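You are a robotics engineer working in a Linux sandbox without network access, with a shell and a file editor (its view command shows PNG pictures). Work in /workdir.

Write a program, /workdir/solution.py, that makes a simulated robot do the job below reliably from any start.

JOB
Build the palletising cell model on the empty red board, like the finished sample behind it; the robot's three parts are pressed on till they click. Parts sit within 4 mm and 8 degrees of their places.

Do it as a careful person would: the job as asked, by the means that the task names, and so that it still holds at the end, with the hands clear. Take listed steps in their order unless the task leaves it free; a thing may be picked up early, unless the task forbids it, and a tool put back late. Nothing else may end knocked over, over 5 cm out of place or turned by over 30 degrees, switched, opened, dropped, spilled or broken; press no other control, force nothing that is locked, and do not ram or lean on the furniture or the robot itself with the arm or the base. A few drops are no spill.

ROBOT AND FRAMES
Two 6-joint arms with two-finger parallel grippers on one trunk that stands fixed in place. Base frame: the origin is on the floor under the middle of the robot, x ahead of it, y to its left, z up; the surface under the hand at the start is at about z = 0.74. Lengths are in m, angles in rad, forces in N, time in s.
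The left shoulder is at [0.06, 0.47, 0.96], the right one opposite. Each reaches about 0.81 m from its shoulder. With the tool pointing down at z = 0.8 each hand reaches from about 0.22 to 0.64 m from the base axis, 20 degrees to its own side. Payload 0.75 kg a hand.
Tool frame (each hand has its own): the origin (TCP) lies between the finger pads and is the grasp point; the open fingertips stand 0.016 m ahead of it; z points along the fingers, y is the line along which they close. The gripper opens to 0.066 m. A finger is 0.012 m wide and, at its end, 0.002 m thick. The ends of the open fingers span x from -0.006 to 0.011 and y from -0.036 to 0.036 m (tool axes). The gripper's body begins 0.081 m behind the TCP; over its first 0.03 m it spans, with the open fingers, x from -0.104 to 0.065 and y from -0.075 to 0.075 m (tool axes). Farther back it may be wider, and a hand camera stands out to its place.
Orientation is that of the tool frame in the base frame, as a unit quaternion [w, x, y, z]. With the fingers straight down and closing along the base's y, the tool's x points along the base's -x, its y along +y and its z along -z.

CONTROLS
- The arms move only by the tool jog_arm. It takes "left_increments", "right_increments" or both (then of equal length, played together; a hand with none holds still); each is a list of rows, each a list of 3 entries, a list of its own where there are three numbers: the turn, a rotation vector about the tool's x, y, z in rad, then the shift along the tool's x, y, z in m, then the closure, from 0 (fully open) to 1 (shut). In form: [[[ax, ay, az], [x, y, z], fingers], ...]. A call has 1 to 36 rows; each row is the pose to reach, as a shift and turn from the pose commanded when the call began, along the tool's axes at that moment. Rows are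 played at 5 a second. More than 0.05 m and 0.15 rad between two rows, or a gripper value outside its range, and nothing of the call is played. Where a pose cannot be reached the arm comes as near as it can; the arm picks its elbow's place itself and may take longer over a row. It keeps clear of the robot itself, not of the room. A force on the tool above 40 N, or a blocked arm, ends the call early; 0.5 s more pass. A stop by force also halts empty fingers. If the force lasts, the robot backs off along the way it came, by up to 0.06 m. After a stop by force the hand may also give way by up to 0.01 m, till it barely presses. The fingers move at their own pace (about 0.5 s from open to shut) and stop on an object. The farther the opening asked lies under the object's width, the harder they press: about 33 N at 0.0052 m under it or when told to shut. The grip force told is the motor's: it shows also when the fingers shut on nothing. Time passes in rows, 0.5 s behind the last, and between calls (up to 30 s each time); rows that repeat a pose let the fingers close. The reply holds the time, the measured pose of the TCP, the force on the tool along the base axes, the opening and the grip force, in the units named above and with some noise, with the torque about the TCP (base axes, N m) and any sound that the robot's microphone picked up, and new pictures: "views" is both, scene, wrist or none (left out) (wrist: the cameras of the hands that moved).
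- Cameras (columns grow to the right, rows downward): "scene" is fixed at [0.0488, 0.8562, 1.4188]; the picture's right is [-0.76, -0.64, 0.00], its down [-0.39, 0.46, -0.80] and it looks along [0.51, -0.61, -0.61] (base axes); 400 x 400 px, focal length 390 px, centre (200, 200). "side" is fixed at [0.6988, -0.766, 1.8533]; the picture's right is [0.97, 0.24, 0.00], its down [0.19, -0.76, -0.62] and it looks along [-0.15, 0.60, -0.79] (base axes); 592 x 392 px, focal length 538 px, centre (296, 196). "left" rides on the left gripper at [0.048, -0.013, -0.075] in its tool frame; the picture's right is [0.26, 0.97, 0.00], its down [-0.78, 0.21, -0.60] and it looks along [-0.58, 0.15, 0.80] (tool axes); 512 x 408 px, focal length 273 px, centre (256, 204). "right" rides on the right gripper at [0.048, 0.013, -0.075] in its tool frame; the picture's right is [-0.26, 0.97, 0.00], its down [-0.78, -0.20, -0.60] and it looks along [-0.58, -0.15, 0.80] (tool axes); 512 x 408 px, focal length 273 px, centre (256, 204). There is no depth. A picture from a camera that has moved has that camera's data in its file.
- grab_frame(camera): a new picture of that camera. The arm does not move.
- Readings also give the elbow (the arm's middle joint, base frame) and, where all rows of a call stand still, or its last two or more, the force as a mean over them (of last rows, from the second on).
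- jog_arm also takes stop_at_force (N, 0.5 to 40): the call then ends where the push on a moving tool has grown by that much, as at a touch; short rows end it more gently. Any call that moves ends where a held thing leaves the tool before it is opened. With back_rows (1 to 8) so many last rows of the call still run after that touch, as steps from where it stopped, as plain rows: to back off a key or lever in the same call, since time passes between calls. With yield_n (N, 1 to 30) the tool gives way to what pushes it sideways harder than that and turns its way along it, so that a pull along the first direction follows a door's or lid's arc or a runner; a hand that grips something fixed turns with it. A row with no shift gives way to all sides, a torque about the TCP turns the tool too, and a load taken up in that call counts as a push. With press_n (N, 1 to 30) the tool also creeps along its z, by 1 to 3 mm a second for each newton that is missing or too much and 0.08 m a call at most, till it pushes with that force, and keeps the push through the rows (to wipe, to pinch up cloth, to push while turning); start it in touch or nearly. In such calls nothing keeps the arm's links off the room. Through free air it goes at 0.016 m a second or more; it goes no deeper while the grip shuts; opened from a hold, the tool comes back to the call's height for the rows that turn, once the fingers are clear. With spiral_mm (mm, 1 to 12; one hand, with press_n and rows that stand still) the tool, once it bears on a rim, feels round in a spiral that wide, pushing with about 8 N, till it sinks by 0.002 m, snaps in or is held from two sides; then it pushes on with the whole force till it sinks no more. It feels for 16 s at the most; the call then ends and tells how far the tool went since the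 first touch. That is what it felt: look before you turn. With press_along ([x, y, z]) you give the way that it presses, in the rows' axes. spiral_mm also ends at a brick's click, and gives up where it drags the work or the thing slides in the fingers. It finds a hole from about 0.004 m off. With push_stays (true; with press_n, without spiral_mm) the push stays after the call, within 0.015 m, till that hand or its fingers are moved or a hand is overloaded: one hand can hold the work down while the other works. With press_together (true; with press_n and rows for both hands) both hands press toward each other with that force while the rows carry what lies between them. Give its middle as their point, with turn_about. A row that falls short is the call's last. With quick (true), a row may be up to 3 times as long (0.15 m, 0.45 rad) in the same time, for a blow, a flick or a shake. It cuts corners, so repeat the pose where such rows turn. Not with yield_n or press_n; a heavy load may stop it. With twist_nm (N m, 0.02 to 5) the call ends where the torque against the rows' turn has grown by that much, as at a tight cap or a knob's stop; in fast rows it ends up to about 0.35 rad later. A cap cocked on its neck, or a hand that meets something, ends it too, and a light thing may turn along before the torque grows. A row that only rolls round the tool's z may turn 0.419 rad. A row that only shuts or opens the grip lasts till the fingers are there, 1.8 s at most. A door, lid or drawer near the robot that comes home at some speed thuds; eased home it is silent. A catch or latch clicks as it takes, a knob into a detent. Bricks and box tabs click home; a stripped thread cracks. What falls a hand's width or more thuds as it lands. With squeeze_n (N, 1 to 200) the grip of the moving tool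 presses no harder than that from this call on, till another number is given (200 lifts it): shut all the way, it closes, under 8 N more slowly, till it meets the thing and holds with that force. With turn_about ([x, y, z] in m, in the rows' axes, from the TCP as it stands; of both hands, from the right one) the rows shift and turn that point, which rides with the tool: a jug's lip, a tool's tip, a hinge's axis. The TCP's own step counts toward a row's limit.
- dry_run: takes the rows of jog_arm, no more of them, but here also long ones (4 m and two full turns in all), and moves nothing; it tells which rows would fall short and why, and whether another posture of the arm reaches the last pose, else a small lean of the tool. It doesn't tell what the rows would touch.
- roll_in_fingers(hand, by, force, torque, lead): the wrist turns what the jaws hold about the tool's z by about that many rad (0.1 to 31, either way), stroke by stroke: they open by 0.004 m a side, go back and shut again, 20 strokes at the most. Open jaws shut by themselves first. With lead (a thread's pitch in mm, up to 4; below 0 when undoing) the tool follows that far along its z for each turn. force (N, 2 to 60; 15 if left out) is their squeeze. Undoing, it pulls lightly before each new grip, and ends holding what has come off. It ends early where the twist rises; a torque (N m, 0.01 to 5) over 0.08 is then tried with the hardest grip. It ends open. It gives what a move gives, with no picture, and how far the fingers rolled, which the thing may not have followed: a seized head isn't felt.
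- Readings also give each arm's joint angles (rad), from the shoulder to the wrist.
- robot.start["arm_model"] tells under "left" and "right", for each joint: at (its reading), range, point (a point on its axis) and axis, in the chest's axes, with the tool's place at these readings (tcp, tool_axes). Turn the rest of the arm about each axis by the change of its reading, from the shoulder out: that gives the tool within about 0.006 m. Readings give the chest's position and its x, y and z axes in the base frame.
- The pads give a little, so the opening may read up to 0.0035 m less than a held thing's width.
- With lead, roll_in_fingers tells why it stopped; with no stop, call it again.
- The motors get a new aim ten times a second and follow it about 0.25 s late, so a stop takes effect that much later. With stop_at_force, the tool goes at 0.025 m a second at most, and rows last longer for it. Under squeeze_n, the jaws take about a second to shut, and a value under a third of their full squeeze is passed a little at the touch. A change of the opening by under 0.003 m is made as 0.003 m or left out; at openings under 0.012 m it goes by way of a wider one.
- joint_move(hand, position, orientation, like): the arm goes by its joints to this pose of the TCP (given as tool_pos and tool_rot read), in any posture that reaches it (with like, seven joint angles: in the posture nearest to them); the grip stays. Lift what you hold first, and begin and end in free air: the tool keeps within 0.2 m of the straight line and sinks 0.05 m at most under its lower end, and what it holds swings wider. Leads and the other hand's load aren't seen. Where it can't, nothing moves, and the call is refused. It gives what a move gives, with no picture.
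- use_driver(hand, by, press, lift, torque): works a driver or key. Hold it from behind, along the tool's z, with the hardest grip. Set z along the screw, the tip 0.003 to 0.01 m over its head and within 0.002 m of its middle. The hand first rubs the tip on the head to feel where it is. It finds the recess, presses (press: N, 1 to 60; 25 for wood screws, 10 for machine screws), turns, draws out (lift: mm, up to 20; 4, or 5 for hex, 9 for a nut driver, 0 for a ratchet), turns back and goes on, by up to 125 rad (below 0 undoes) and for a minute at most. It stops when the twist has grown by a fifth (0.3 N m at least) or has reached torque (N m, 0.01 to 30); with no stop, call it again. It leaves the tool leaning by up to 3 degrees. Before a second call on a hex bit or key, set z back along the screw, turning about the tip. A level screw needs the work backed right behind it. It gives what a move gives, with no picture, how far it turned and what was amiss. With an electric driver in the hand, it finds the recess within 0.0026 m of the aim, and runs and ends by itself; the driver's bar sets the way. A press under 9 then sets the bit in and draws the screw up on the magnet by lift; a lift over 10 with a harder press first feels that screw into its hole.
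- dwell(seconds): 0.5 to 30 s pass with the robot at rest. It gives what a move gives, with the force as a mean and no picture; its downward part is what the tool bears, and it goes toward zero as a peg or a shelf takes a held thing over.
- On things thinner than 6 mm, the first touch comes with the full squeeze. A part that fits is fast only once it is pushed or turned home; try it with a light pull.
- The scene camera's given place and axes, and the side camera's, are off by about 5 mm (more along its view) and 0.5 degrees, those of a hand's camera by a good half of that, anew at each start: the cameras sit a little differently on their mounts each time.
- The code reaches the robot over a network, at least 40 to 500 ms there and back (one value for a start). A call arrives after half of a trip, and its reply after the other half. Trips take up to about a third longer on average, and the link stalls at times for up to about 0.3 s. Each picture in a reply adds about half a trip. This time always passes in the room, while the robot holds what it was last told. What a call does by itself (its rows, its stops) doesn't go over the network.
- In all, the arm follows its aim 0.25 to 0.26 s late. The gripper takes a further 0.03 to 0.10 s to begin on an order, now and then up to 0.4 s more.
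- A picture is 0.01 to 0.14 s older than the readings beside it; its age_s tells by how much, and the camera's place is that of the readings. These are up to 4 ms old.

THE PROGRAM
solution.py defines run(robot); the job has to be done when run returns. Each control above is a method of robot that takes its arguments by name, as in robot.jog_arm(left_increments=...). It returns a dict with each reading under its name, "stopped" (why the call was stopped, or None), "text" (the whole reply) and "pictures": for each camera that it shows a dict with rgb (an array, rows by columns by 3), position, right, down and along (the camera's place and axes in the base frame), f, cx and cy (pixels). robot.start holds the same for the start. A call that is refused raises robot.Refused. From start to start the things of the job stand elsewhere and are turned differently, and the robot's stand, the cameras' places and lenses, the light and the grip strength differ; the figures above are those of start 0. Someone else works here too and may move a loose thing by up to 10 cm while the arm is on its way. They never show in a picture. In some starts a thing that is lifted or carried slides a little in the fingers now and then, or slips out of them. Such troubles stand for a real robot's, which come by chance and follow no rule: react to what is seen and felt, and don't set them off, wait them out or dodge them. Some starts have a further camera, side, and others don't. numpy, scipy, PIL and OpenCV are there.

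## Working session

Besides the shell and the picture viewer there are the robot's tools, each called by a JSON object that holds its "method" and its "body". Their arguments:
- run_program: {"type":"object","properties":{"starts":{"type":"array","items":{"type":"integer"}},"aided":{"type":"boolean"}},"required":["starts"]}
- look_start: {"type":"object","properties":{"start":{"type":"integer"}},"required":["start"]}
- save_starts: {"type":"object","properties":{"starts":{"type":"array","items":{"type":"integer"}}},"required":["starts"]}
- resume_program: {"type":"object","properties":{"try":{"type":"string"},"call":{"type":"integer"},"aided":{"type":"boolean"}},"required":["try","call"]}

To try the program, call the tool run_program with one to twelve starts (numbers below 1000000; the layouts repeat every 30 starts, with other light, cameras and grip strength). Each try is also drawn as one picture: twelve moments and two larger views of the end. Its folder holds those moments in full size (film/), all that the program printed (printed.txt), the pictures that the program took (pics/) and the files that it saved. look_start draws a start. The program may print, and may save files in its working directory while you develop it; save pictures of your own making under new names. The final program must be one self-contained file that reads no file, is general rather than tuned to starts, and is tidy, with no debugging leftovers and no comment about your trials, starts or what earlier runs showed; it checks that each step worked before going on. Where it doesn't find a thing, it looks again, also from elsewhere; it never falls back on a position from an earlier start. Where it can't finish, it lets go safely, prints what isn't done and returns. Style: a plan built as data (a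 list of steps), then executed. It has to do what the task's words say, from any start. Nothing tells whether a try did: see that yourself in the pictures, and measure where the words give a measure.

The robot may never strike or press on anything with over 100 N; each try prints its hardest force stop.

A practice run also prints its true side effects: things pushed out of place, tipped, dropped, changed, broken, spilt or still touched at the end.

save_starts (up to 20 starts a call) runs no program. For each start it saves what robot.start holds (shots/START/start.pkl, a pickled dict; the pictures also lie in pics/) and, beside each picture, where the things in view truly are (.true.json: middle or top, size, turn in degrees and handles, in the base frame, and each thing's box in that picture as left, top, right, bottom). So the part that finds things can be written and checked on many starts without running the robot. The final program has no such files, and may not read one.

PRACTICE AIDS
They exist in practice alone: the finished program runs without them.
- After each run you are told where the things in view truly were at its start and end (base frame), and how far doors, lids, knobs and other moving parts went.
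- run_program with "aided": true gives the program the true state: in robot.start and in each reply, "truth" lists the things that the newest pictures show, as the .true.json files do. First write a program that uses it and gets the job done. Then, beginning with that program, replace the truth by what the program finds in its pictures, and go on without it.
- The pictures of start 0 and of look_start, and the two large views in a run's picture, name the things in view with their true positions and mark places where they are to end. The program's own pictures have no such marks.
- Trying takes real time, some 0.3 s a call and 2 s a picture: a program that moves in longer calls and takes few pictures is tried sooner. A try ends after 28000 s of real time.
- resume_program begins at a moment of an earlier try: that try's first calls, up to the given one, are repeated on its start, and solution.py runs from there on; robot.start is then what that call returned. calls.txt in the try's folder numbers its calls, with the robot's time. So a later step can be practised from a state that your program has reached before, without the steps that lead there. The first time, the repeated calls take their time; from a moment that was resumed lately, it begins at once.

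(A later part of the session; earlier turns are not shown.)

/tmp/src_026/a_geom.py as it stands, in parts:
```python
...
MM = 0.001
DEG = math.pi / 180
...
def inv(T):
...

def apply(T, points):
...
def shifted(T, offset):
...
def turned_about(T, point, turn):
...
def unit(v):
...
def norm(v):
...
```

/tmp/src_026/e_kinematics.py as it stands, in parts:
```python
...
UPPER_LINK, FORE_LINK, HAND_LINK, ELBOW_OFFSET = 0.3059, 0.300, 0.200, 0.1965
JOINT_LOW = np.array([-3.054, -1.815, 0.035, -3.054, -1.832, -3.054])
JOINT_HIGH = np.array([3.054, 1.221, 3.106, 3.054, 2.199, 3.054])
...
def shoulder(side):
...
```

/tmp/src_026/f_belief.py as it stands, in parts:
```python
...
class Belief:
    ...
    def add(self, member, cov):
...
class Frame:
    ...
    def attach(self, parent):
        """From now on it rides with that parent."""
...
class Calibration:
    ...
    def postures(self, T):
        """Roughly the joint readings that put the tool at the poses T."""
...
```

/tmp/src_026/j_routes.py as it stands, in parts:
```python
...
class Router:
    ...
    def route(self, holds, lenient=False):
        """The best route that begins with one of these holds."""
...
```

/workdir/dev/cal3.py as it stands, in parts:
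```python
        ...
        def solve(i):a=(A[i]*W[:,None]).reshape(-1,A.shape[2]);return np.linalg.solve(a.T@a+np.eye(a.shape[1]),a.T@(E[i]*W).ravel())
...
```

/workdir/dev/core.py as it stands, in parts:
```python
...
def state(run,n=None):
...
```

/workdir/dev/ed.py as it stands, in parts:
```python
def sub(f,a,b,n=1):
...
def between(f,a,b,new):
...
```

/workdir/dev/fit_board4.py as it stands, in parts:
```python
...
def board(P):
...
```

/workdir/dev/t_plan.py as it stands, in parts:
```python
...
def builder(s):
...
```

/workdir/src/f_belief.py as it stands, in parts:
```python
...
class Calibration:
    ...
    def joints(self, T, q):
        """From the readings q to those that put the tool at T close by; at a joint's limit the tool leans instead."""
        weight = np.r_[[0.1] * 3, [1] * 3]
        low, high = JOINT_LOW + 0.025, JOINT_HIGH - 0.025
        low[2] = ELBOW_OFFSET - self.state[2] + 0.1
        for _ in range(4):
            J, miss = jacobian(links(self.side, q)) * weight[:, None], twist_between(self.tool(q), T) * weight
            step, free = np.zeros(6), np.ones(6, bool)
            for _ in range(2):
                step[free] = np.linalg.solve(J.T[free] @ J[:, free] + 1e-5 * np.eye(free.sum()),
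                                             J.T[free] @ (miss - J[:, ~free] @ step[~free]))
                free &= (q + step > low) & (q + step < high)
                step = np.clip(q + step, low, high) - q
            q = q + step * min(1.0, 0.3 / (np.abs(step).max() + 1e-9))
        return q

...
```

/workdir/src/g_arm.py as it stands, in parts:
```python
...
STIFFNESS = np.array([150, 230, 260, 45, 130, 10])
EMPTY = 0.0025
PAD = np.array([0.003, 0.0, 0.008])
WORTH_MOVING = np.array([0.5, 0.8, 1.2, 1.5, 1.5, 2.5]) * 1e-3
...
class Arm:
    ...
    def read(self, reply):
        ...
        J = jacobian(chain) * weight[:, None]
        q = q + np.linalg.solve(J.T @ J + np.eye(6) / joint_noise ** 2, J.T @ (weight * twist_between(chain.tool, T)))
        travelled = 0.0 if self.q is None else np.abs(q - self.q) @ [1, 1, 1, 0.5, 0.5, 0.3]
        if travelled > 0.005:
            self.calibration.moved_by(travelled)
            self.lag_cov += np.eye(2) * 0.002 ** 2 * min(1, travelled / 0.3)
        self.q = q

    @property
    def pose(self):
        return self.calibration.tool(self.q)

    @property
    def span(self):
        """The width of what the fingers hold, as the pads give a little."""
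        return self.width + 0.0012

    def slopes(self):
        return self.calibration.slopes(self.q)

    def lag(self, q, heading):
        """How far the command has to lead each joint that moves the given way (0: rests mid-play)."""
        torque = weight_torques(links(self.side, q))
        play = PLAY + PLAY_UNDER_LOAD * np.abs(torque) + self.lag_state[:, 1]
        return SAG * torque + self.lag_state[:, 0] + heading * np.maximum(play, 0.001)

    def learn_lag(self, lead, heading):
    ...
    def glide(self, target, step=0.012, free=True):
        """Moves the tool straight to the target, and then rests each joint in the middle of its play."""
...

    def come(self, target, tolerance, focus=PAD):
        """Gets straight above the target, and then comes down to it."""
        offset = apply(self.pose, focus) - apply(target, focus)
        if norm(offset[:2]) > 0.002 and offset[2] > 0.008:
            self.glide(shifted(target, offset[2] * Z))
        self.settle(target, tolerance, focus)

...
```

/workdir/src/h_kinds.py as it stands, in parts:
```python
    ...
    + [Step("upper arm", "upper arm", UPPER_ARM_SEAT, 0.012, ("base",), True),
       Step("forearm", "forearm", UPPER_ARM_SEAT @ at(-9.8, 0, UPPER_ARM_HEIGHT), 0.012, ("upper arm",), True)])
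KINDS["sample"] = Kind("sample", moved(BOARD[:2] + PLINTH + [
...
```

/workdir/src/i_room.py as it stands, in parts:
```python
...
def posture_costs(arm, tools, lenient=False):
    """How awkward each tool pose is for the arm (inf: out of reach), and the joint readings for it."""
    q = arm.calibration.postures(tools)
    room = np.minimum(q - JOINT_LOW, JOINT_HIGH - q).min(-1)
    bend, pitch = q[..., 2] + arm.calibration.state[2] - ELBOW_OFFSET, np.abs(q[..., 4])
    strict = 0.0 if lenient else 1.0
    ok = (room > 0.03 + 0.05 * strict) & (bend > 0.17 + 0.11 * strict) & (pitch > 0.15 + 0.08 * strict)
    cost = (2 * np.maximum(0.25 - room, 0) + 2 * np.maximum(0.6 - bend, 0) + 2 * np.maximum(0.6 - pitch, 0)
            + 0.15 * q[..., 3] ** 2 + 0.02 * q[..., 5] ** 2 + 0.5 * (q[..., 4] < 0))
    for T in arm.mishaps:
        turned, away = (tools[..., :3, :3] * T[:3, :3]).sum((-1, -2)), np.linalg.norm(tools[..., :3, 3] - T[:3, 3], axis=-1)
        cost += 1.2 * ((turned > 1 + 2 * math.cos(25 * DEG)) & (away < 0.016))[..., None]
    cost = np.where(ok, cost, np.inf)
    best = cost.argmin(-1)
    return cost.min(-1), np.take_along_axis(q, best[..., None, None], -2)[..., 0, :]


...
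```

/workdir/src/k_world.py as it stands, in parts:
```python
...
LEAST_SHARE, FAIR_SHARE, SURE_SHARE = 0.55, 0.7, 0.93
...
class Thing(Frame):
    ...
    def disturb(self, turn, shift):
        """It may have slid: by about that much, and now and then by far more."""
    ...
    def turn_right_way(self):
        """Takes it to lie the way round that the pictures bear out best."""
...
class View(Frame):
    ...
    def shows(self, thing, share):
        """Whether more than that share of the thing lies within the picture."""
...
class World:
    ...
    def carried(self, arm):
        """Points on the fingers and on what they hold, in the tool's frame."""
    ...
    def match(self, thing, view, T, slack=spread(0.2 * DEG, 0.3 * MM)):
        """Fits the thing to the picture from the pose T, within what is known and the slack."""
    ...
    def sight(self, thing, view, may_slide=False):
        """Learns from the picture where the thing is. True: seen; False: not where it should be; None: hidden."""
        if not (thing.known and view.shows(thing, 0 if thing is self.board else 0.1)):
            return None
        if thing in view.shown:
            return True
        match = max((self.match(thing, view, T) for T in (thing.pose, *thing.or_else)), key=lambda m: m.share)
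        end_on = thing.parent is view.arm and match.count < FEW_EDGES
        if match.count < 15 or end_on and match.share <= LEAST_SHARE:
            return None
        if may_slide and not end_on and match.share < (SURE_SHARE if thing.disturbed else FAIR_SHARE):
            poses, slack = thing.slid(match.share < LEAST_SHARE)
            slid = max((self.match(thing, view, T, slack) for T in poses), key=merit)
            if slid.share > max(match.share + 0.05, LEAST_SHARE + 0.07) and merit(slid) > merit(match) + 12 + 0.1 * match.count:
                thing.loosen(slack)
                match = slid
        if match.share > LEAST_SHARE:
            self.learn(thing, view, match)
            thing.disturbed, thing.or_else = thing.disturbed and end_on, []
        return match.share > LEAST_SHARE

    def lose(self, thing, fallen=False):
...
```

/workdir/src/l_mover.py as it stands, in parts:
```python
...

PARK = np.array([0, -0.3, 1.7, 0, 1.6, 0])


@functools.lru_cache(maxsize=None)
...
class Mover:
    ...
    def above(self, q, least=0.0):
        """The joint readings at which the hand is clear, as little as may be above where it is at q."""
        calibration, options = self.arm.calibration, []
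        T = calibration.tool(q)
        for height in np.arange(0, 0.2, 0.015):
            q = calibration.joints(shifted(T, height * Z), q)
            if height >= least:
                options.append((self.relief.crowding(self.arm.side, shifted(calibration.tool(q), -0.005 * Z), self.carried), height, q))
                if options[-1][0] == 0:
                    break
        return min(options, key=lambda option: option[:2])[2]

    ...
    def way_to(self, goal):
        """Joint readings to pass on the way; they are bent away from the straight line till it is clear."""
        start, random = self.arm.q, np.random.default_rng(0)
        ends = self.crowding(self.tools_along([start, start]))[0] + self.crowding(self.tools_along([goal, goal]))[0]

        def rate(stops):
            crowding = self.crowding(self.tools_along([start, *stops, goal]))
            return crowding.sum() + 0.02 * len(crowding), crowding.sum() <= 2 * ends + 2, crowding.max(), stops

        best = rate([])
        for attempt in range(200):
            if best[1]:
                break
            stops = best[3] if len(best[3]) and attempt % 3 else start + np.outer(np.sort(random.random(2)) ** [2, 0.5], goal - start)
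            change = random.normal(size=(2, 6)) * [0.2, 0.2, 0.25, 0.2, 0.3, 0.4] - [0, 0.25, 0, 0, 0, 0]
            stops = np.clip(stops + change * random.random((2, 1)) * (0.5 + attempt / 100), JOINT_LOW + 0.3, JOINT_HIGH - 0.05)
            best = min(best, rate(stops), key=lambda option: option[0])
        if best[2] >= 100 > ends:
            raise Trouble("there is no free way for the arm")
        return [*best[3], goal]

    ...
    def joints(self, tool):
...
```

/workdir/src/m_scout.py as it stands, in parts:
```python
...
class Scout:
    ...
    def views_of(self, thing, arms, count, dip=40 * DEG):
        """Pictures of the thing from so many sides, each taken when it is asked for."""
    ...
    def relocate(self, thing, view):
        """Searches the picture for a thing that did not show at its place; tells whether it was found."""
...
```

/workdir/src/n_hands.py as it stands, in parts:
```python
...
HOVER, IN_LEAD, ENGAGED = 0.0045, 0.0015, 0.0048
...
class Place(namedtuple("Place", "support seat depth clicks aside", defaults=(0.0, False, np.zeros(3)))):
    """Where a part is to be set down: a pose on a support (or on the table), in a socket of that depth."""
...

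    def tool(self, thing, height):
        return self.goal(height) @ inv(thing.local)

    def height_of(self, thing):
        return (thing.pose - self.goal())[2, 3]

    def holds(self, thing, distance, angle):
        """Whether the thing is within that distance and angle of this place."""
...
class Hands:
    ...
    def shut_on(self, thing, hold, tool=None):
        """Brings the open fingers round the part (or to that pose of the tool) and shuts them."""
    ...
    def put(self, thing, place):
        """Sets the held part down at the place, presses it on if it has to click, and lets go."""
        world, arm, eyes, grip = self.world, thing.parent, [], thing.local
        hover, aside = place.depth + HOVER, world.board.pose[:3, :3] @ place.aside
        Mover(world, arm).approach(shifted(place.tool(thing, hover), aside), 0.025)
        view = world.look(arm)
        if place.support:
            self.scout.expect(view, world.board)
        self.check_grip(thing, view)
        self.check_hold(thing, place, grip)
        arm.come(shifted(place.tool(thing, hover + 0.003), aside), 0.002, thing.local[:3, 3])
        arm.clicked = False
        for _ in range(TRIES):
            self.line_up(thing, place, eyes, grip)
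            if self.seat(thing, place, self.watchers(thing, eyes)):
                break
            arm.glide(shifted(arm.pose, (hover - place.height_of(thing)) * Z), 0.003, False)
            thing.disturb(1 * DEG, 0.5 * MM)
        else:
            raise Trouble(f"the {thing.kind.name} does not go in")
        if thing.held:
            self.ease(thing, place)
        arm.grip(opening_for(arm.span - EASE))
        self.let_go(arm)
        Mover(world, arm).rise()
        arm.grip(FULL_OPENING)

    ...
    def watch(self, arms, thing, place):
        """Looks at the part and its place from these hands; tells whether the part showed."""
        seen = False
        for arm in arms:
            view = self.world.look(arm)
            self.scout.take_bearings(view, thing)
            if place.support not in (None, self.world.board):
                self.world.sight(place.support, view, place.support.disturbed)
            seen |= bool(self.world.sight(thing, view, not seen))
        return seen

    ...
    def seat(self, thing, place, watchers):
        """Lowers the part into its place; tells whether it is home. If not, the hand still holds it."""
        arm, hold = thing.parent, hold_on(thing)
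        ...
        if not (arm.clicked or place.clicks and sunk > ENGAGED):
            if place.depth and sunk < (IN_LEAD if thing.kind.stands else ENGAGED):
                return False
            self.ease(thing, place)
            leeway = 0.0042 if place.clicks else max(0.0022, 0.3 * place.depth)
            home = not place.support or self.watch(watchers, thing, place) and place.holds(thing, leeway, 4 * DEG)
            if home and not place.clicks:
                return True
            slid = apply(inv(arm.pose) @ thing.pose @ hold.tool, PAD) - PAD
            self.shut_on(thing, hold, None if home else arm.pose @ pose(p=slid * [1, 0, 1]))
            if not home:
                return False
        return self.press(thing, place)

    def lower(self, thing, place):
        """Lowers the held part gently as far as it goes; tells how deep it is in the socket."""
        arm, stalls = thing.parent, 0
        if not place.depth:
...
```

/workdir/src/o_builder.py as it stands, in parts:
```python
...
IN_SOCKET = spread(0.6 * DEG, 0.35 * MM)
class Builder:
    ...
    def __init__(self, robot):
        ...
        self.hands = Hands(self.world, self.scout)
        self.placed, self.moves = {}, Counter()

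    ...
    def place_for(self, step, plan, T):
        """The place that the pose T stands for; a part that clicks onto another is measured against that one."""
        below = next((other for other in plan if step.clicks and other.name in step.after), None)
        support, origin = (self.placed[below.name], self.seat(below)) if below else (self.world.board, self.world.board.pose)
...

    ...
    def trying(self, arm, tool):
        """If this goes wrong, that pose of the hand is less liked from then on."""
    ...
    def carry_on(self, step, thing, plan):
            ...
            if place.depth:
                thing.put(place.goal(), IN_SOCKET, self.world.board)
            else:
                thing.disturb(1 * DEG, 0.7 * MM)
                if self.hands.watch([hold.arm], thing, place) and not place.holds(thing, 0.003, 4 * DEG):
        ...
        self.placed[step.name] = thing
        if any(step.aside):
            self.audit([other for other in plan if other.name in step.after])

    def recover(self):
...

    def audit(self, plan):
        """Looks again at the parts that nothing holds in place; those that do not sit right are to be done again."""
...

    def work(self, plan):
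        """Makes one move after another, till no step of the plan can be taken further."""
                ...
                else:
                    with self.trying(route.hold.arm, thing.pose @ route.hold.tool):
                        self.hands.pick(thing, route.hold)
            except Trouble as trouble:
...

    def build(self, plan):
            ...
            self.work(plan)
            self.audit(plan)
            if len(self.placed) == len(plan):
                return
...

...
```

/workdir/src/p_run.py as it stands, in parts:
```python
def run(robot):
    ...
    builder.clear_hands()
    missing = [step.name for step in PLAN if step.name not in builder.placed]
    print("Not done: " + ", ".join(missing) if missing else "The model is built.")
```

```bash
cd /workdir && tail -12 runs/031_start120/log.txt | cut -c1-170; cat > /tmp/e3.py <<'E'
exec(open('/workdir/dev/ed.py').read())
# IK at limits
between('src/f_belief.py','            for _ in range(2):\n                step[free]','            q = q + step *','''            while free.any():
                step[free] = np.linalg.solve(J.T[free] @ J[:, free] + 1e-5 * np.eye(free.sum()),
                                             J.T[free] @ (miss - J[:, ~free] @ step[~free]))
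                allowed = np.clip(step, low - q, high - q)
                if (allowed == step).all():
                    break
                first = np.argmin(np.where(allowed == step, np.inf, np.abs(allowed) / (np.abs(step) + 1e-9)))
                step[first], free[first] = allowed[first], False
''')
sub('src/f_belief.py','low[2] = ELBOW_OFFSET - self.state[2] + 0.1','low[2] = ELBOW_OFFSET - self.state[2] + 0.2')
sub('src/i_room.py','(bend > 0.17 + 0.11 * strict)','(bend > 0.25 + 0.07 * strict)')
f='src/g_arm.py'
sub(f,'EMPTY = 0.0025\n','EMPTY, SAFE_BEND = 0.0025, 0.45\n')
sub(f,'''    def come(self''','''    def raised(self, T, height, foot):
        """The pose T, that much higher. Where the elbow would get too straight, the hand leans back about the foot."""
        def bend(tool):
            return np.nan_to_num(self.calibration.postures(tool)[0, 2] - ELBOW_OFFSET)

        high, least = shifted(T, height * Z), min(bend(T) - 0.01, SAFE_BEND)
        back = unit(np.cross(T[:3, 3] - shoulder(self.side), Z))
        options = (turned_about(high, apply(high, foot), lean * DEG * back) for lean in range(45))
        return next((tool for tool in options if bend(tool) > least), high)

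    def come(self''')
sub(f,'self.glide(shifted(target, offset[2] * Z))','self.glide(self.raised(target, offset[2], focus))')
f='src/l_mover.py'
sub(f,'''        T = calibration.tool(q)
''','''        T = calibration.tool(q)
        foot = self.carried[apply(T, self.carried)[:, 2].argmin()]
''')
sub(f,'q = calibration.joints(shifted(T, height * Z), q)','q = calibration.joints(self.arm.raised(T, height, foot), q)')
sub(f,'JOINT_LOW + 0.3, JOINT_HIGH - 0.05)','ROOMY, JOINT_HIGH - 0.05)')
sub(f,'PARK = np.array([0, -0.3, 1.7, 0, 1.6, 0])\n','PARK = np.array([0, -0.3, 1.7, 0, 1.6, 0])\nROOMY = JOINT_LOW + [0.3, 0.3, ELBOW_OFFSET + SAFE_BEND, 0.3, 0.3, 0.3]\n')
# sightings
f='src/k_world.py'
sub(f,'''        if match.count < 15 or end_on and match.share <= LEAST_SHARE:
''','''        if match.count < 15 or (end_on or not view.shows(thing, 0.1)) and match.share <= LEAST_SHARE:
''')
f='src/n_hands.py'
sub(f,'self.world.sight(place.support, view, place.support.disturbed)','self.world.sight(place.support, view)')
between(f,'    def tool(self, thing, height):','    def height_of(','''    @property
    def away(self):
        """The step to the side from which the part comes, to keep off its neighbours."""
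        return self.support.pose[:3, :3] @ self.aside if self.support else 0 * Z

    def tool(self, thing, height):
        """The tool's pose with the part at that height; it leans away from its neighbours."""
        goal = shifted(self.goal(height), 0.05 * self.away)
        return turned_about(goal, goal[:3, 3], 2 * DEG * np.cross(Z, unit(self.away))) @ inv(thing.local)

''')
sub(f,'hover, aside = place.depth + HOVER, world.board.pose[:3, :3] @ place.aside','hover, aside = place.depth + HOVER, place.away')
sub(f,'''            if place.depth and sunk < (IN_LEAD if thing.kind.stands else ENGAGED):''','''            if place.depth and sunk < (IN_LEAD if thing.kind.stands and place.support is self.world.board else ENGAGED):''')
between(f,'            leeway = 0.0042','            if not home:\n                return False','''            leeway = 0.0042 if place.clicks else max(0.0022, 0.3 * place.depth)
            seen = place.support and self.watch(watchers, thing, place)
            home = not place.support or seen and place.holds(thing, leeway, 6 * DEG)
            if home and not place.clicks:
                return True
            slid = apply(inv(arm.pose) @ thing.pose @ hold.tool, PAD) - PAD
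            try:
                self.shut_on(thing, hold, None if home else arm.pose @ pose(p=slid * [1, 0, 1]))
            except Trouble:
                if not seen:
                    self.world.lose(thing, True)
                raise
''')
# plan
f='src/h_kinds.py'
sub(f,'0.012, ("upper arm",), True)])','0.012,\n            ("upper arm", "pallet wheel 1", "pallet wheel 2"), True)])')
f='src/o_builder.py'
sub(f,'if step.clicks and other.name in step.after), None)','if step.clicks and other.clicks and other.name in step.after), None)')
sub(f,'''        if any(step.aside):
            self.audit([other for other in plan if other.name in step.after])
''','')
sub(f,'''                thing.put(place.goal(), IN_SOCKET, self.world.board)
''','''                thing.put(place.goal(), IN_SOCKET, self.world.board)
                thing.disturbed, thing.or_else = False, []
''')
between(f,'    def audit(','    def work(','''    def audit(self, steps, plan):
        """Looks again at the parts of these steps; tells whether they sit right. If not, they are to be done again."""
        world, right = self.world, True
        things = [self.placed[step.name] for step in steps]
        for thing in things:
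            thing.disturb(0.5 * DEG, 0.5 * MM)
        for step, thing in zip(steps, things):
            missed = 0
            for view in self.scout.views_of(thing, world.arms, 3 * thing.disturbed):
                if world.sight(world.board, view, True) is False:
                    self.scout.relocate(world.board, view)
                missed += world.sight(thing, view, True) is False
                for other in things:
                    if other.disturbed and view.shows(other, 0.9) and norm(other.middle - view.pose[:3, 3]) < 0.28:
                        world.sight(other, view)
                if not thing.disturbed:
                    break
            thing.turn_right_way()
            gone = thing.disturbed and missed > 1
            self.flaws.discard(step.name)
            if gone or not (step.clicks or Place(world.board, step.seat).holds(thing, 0.0035, 7 * DEG)):
                print(f"{step.name}: it does not sit right any more")
                if self.covered(step, plan):
                    self.flaws.add(step.name)
                    continue
                right = False
                del self.placed[step.name]
                thing.attach(None)
                if gone:
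                    world.lose(thing, True)
        return right

    def covered(self, step, plan):
        """Whether a part is in place that lies on this step's part or hangs over it."""
        return any(step.name in other.after and other.name in self.placed and other.seat[2, 3] > step.seat[2, 3]
                   for other in plan)

''')
sub(f,'''                else:
                    with self.trying(route.hold.arm''','''                elif self.audit([other for other in plan if other.name in step.after and not other.depth
                                 and other.kind != step.kind], plan):
                    with self.trying(route.hold.arm''')
sub(f,'''            self.audit(plan)
''','''            self.audit([step for step in plan if step.name in self.placed
                        and not (step.depth and self.covered(step, plan))], plan)
''')
sub(f,'self.placed, self.moves = {}, Counter()','self.placed, self.flaws, self.moves = {}, set(), Counter()')
sub('src/p_run.py','if step.name not in builder.placed]','if step.name not in builder.placed or step.name in builder.flaws]')
E
python /tmp/e3.py; sed -n '/^def unit/,/^def /p' src/a_geom.py; ls dev/lay_*.pkl | wc -l; for s in 120 123 125 126 131 134 136 139 141 143 149; do cp runs/031_start$s/lay.pkl dev/lay_$s.pkl; done
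```

```text
[1254 2932s c311 w2320]  v273 l beacon True 0.95 n108 [ 0.1 -0.2 -0.   0.1 -0.3 -0. ] 
[1254 2932s c311 w2320]  holds beacon True [  -0.4   -0.3 -135.     0.1   -0.6    0.2]
[1254 2932s c311 w2320]  holds cabinet True [ 0.  -0.2 -0.2  0.2 -0.   0.1]
[1256 2937s c312 w2323]  v274 l board True 0.80 n400 [0.  0.1 0.1 0.3 0.2 0.1] 
[1256 2937s c312 w2323]  v274 l fence rack True 0.92 n121 [ 0.   0.  -0.  -0.2 -0.  -0. ] 
[1256 2937s c312 w2323]  v274 l fence True 0.95 n229 [-0.   0.5  0.2 -0.5  0.2 -0.2] 
[1256 2937s c312 w2323]  v274 l fence True 0.93 n144 [-0.  -0.1 -0.1  0.2 -0.2 -0. ] 
[1256 2937s c312 w2323]  holds fence True [  -8.2    0.2 -179.6   -0.1   -0.2   -0.1]
[1256 2937s c312 w2323]  holds fence True [   0.2    0.3 -179.9   -0.    -0.2   -0.3]
[1256 2937s c312 w2323]  holds fence True [-0.3 -0.1  0.2  0.1 -0.7 -0.2]
[1256 2937s c312 w2323] > hunt
[1257 2944s c312 w2326] END 258 MB
def unit(v):
    return v / (np.linalg.norm(v, axis=-1, keepdims=True) + 1e-12)


def norm(v):
30
```

```bash
cd /workdir && wc -l src/*.py && cat dev/mk.sh && ls dev/*.pkl | wc -l
```

```text
   243 src/a_geom.py
   181 src/b_vision.py
   113 src/c_search.py
    90 src/d_models.py
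   119 src/e_kinematics.py
   169 src/f_belief.py
   189 src/g_arm.py
   142 src/h_kinds.py
   142 src/i_room.py
   201 src/j_routes.py
   290 src/k_world.py
   141 src/l_mover.py
   137 src/m_scout.py
   301 src/n_hands.py
   211 src/o_builder.py
    11 src/p_run.py
  2680 total
#!/bin/sh
cd /workdir; cat src/[a-y]_*.py dev/lab.py ${1:+dev/$1.py} > solution.py; python -m py_compile solution.py
49
```

```bash
cd /workdir && cat dev/t_plan.py && cat dev/core.py && cat dev/lab.py && cat dev/lg.sh
```

```text
exec(open('/workdir/dev/core.py').read())
def builder(s):
    L,cal=pickle.load(open(f'/workdir/dev/lay_{s}.pkl','rb'))
    class Fake:start=pickle.load(open('/workdir/shots/0/start.pkl','rb'))
    b=Builder(Fake);w=b.world;L=list(L)
    for a,c in zip(w.arms,cal):a.calibration.state=c.copy()
    for t in w.things:
        i=next((i for i,(n,T) in enumerate(L) if n==t.kind.name),None)
        if i is not None:t.put(L.pop(i)[1],ON_THE_LEVEL);t.lost=False
    return b
def desc(T,h):
    t=T@h.tool;return f"{h.arm.name[0]}{math.degrees(math.acos(min(1,-t[2,2]))):.0f}{'v' if t[2,0]<-.1 else ''}"
def short(n):return ''.join(x[:2] for x in n.split())
if __name__=='__main__':
  for s in map(int,sys.argv[1:]):
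    b=builder(s);w=b.world;t0=time.time();plan=b.ordered(PLAN);t1=time.time();out=[]
    while (c:=b.next_pick(plan)):
        st,t,r=c;how='P' if isinstance(r.then,Pass) else '' if r.then.final else 'T'
        out.append(f'{short(st.name)}'+(f':{how}{r.cost:.1f}' if how or r.cost>3 else ''));t.put(b.seat(st),IN_SOCKET,w.board);b.placed[st.name]=t
    for st in plan:
        if st.name not in b.placed:
            ro=b.router(st);out.append(f'!!{st.name}(picks {[len(b.router(st,[t]).picks(t.pose,True)) for t in b.stock(st) if t.known]} fin {len(ro.finishes(ro.all_holds))})')
    print(s,' '.join(out),f'{t1-t0:.0f}+{time.time()-t1:.0f}s',flush=True)
import glob,pickle,sys,time
for f in sorted(glob.glob('/workdir/src/[a-y]_*.py')):
    exec(compile(open(f).read(),f,'exec'),globals())
np.set_printoptions(precision=2,suppress=True,linewidth=220)
def pics(run):
    L=pickle.load(open(f'/workdir/runs/{run}/log.pkl','rb'));out=[]
    for n,k,r in L:
        if n=='grab_frame':
            h=k['camera'];p=Picture(r['pictures'][h]);p.h=h;p.tag=r.get('tag');p.state=r.get('state');p.read=p.camera.copy();p.truth=r.get('truth');p.cmd=r.get('cmd');out.append(p)
    return out
def draw(p,items,others=(),scale=2,crop=None,gamma=0.7,step=2.0):
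    im=(255*(p.rgb[...,::-1]/255.)**gamma).astype(np.uint8)
    im=cv2.resize(im,None,fx=scale,fy=scale,interpolation=cv2.INTER_CUBIC);allpx=[]
    for k,(sh,T) in enumerate(items):
        L=outline(p,sh,T,[x for j,x in enumerate(items) if j!=k]+list(others),step)
        if not len(L.points):continue
        px=(p.project(apply(T,L.points))[0]+.5)*scale-.5;allpx.append(px)
        for q,w in zip(px,L.weight):cv2.circle(im,(int(round(q[0]*8)),int(round(q[1]*8))),7,(0,255,0) if w>.5 else (255,255,0),-1,cv2.LINE_AA,3)
    if crop and allpx:
        a=np.vstack(allpx);c=((a.min(0)+a.max(0))/2).astype(int);r=crop*scale//2
        im=cv2.copyMakeBorder(im,r,r,r,r,0)[c[1]:c[1]+2*r,c[0]:c[0]+2*r].copy()
    return im
sys.path.insert(0,'/workdir/dev')
from mont import mont
class Up(pickle.Unpickler):
    def persistent_load(s,p):return globals()[p[1]] if p[0]=='g' else KINDS[p[1]] if p[0]=='k' else None
def state(run,n=None):
    f=sorted(glob.glob(f'/workdir/runs/{run}/s[0-9]*.pkl'));f=f[-1] if n is None else f[0] if n==0 else f'/workdir/runs/{run}/s{n:04d}.pkl'
    return Up(open(f,'rb')).load()

import pickle,time,traceback
SC=np.r_[[1/DEG]*3,[1000]*3]
np.set_printoptions(precision=1,suppress=True,linewidth=200)
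T0=time.time();LOG=open('log.txt','w');ST={'n':0,'v':0,'t':0,'d':0}
def say(*a):print(f"[{ST['n']} {ST['t']:.0f}s c{time.process_time():.0f} w{time.time()-T0:.0f}]"+' '*ST['d'],*a,file=LOG,flush=True)
def extra(r):return [l for l in r['text'].split('\n') if l and not l.startswith(('left_','right_','chest','time_s','taken','stops so far','left joints allow','right joints allow'))]
class Rec:
    def __init__(s,robot):s.robot=robot;s.start=robot.start;s.Refused=robot.Refused
    def __getattr__(s,name):
        if name.startswith('__'):raise AttributeError(name)
        def f(**k):
            ST['n']+=1
            try:r=getattr(s.robot,name)(**k)
            except s.Refused as e:say('REFUSED',name,e,k if name=='joint_move' else '');raise
            ST['t']=r.get('time_s',ST['t'])
            if extra(r) and name!='grab_frame':say('TEXT',name,extra(r))
            if r.get('truth'):ST['truth']=r['truth']
            return r
        return f
def brief(x):
    if isinstance(x,Thing):return f'{x.kind.name}@{x.middle*1000}'
    if isinstance(x,Arm):return x.name
    if isinstance(x,Hold):return f'{x.arm.name} pad{apply(x.tool,PAD)*1000} z{x.tool[:3,2]} w{x.width*1000:.0f} c{x.cost:.1f}'
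    if isinstance(x,Pass):return f'pass at {x.giver_pose[:3,3]*1000} to {brief(x.taker)}'
    if isinstance(x,Step):return x.name
    return ''
def traced(cls,name,show=lambda r:r):
    old=getattr(cls,name)
    def f(self,*a,**k):
        say('>',name,*[b for b in map(brief,a) if b]);ST['d']+=1
        try:r=old(self,*a,**k)
        except Exception as e:ST['d']-=1;say('!',name,repr(e));raise
        ST['d']-=1
        if r is not None:say('<',name,show(r))
        return r
    setattr(cls,name,f)
for c,n in((Hands,'pick'),(Hands,'hand_over'),(Hands,'put'),(Hands,'press'),(Scout,'inspect'),(Scout,'hunt'),(Scout,'relocate'),(Builder,'recover'),(Builder,'audit'),(Scout,'confirm'),(Hands,'ease'),(Arm,'move_joints')):traced(c,n)
traced(Builder,'ordered',lambda r:[s.name for s in r])
traced(Builder,'next_pick',lambda r:(r[0].name,brief(r[1]),round(r[2].cost,1),type(r[2].then).__name__))
def patch(cls):
    def deco(f):
        old=getattr(cls,f.__name__);setattr(cls,f.__name__,lambda self,*a,**k:f(old,self,*a,**k))
    return deco
def dump(w,v):
    p=v.picture;im=(255*(p.rgb[...,::-1]/255.)**.7).astype(np.uint8);im=cv2.resize(im,None,fx=2,fy=2,interpolation=cv2.INTER_CUBIC)
    for t in v.tried:
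        if t.known:
            L=outline(p,t.kind.shape,t.pose,w.around(t,v),5)
            if len(L.points):
                for q in (p.project(apply(t.pose,L.points))[0]+.5)*2-.5:cv2.circle(im,(int(round(q[0]*8)),int(round(q[1]*8))),8,(0,255,0),-1,cv2.LINE_AA,3)
    cv2.putText(im,f'v{v.n}',(5,25),0,.8,(255,255,255),2);cv2.imwrite(f'v{v.n:03d}.jpg',im,[1,80])
@patch(World)
def look(old,w,arm):
    v=old(w,arm);ST['v']+=1;v.n=ST['v'];v.tried=[];v.call=ST['n']
    pickle.dump(dict(png=cv2.imencode(".png",v.picture.rgb)[1],call=v.call,arm=arm.name,camera=v.pose,f=v.picture.f,things=[(t.kind.name,t.pose,t.known,getattr(t.parent,'name',None),w.belief.doubt(w.slopes_in(v,t))) for t in w.things],hands=[(a.pose,a.width) for a in w.arms]),open(f'v{v.n:03d}.pkl','wb'))
    return v
@patch(World)
def match(old,w,*a,**k):
    m=old(w,*a,**k);ST['m'].append(m);return m
@patch(World)
def sight(old,w,t,v,*a,**k):
    ST['m']=[];T=inv(v.pose)@t.pose;r=old(w,t,v,*a,**k)
    if ST['m'] and ST.get('surveyed') and r is not None:
        m=ST['m'];v.tried.append(t);R=both(v.pose[:3,:3]);say(f'v{v.n} {v.arm.name[0]} {t.kind.name} {r} {m[0].share:.2f}'+(f'/{max(x.share for x in m[1:]):.2f}' if m[1:] else ''),f'n{m[0].count:.0f}',R@twist_between(T,inv(v.pose)@t.pose)*SC,(t.evidence-t.evidence[0])[1:] if len(t.evidence)>1 else '');dump(w,v)
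    return r
def colour_evidence(picture, shape, poses, others):
    """For poses that look much alike: how well the pixels in which they differ go with each."""
    corners = picture.project(np.vstack([apply(T, shape.corners) for T in poses]))[0]
    low, high = np.maximum(corners.min(0) - 8, 1), np.minimum(corners.max(0) + 8, picture.size - 2)
    step = max(1, int((high - low).max() / 90))
    grid = np.stack(np.meshgrid(*[np.arange(int(a), int(b), step) for a, b in zip(low, high)]), -1).reshape(-1, 2)
    if not len(grid):
        return np.zeros(len(poses))
    paints = np.array([picture.cast(grid.astype(float), [(shape, T)] + others)[1] for T in poses])
    telling = (paints != paints[0]).any(0) & (paints != PAINT["unknown"]).all(0) & (paints != PAINT["finger"]).all(0)
    return likeness(picture)[paints[:, telling], grid[telling, 1], grid[telling, 0]].sum(1) * step / 255

@patch(World)
def learn(old,w,t,v,m):
    old(w,t,v,m)
    if len(t.evidence)>1:
        P=[t.pose@u for u in t.kind.look_alikes];a=w.around(t,v);c=colour_evidence(v.picture,t.kind.shape,P,a)
        e=np.array([merit(fit(v.picture,t.kind.shape,T,spread(0.3*DEG,0.3*MM),a,3)) for T in P]);say(f'way v{v.n}',t.kind.name,'edge',(e-e[0])[1:],'col',(c-c[0])[1:])
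@patch(World)
def examine(old,w,*a):
    f=old(w,*a);w.finds.append(f);return f
@patch(World)
def search(old,w,t,vs,*a,**k):
    w.finds=[];r=old(w,t,vs,*a,**k);say('search',t.kind.name,r,[round(f.quality,2) for f in w.finds],brief(t) if r else '',[v.n for v in vs][-1]);return r
@patch(Scout)
def survey(old,s):
    old(s);ST['surveyed']=1;w=s.world
    pickle.dump(([(t.kind.name,t.pose) for t in w.things if t.known],[a.calibration.state for a in w.arms]),open('lay.pkl','wb'))
@patch(Hands)
def lower(old,h,t,pl):
    a=t.parent;o=lambda:(t.pose-pl.goal())[:3,3]*1000;b=o();d=norm(h.doubt(t,pl))*1000;tw=twist_between(pl.goal(),t.pose)[:3]/DEG;r=old(h,t,pl)
    say('lower',t.kind.name,f'sunk {r*1000:.1f}/{pl.depth*1000:.0f} doubt {d:.2f}','from',b,'to',o(),'turn',tw,'tilt',round(math.degrees(math.acos(-a.pose[2,2]))));return r
@patch(Place)
def holds(old,pl,t,*a):
    r=old(pl,t,*a);say('holds',t.kind.name,r,twist_between(pl.goal(),t.pose)*SC);return r
@patch(Hands)
def take(old,h,a,t,p):
    say('take width',round(a.width*1000,1),'pad off',a.pose[:3,:3].T@(apply(t.pose,p)-apply(a.pose,PAD))*1000,'tilt',round(math.degrees(math.acos(-a.pose[2,2]))));old(h,a,t,p)
@patch(Arm)
def push(old,a,q,point,force,*r):
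    T=a.pose;x=old(a,q,point,force,*r)
    if norm(force):say('push',force,'read',a.force,'moved',twist_between(T,a.pose)*SC)
    return x
class Pk(pickle.Pickler):
    def persistent_id(s,o):
        if isinstance(o,type) and globals().get(o.__name__) is o:return('g',o.__name__)
        if isinstance(o,Kind):return('k',o.name)
        if isinstance(o,Rec):return('r',)
        if isinstance(o,Backdrop):return('n',)
        if o is BODY:return('g','BODY')
def keep(b):
    with open(f's{ST["n"]:04d}.pkl','wb') as f:Pk(f).dump(b)
@patch(Builder)
def recover(old,b):keep(b);old(b)
@patch(Builder)
def ordered(old,b,p):keep(b);return old(b,p)
@patch(Builder)
def build(old,b,p):
    try:old(b,p)
    finally:keep(b)
_run=run
def run(robot):
    try:_run(Rec(robot))
    except Exception:say(traceback.format_exc());print('CRASH',traceback.format_exc()[-200:])
    finally:
        import resource;say('END',resource.getrusage(0).ru_maxrss//1024,'MB')
@patch(Arm)
def glide(old,a,T,*r):
    S=a.pose;old(a,T,*r);m=(apply(a.pose,PAD)-apply(T,PAD))*1000
    if norm(m)>3 and (len(r)<2 or r[1]) or ST.get('all'):say('MISS',a.name[0],m,'of',(apply(T,PAD)-apply(S,PAD))*1000,'F',a.force,'lag',a.lag_state[:3].T.ravel()*1000)
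#!/bin/sh
# lg.sh run [pattern] : condensed log
grep -v "'stops so far[^']*'\]" /workdir/runs/$1/log.txt | cut -c1-${W:-175} | grep -E "${2:-next_pick \(|lower|misfit|push|TEXT|REFUSED|! |False|Error|END|hand_over|hunt|inspect|relocate}"
```

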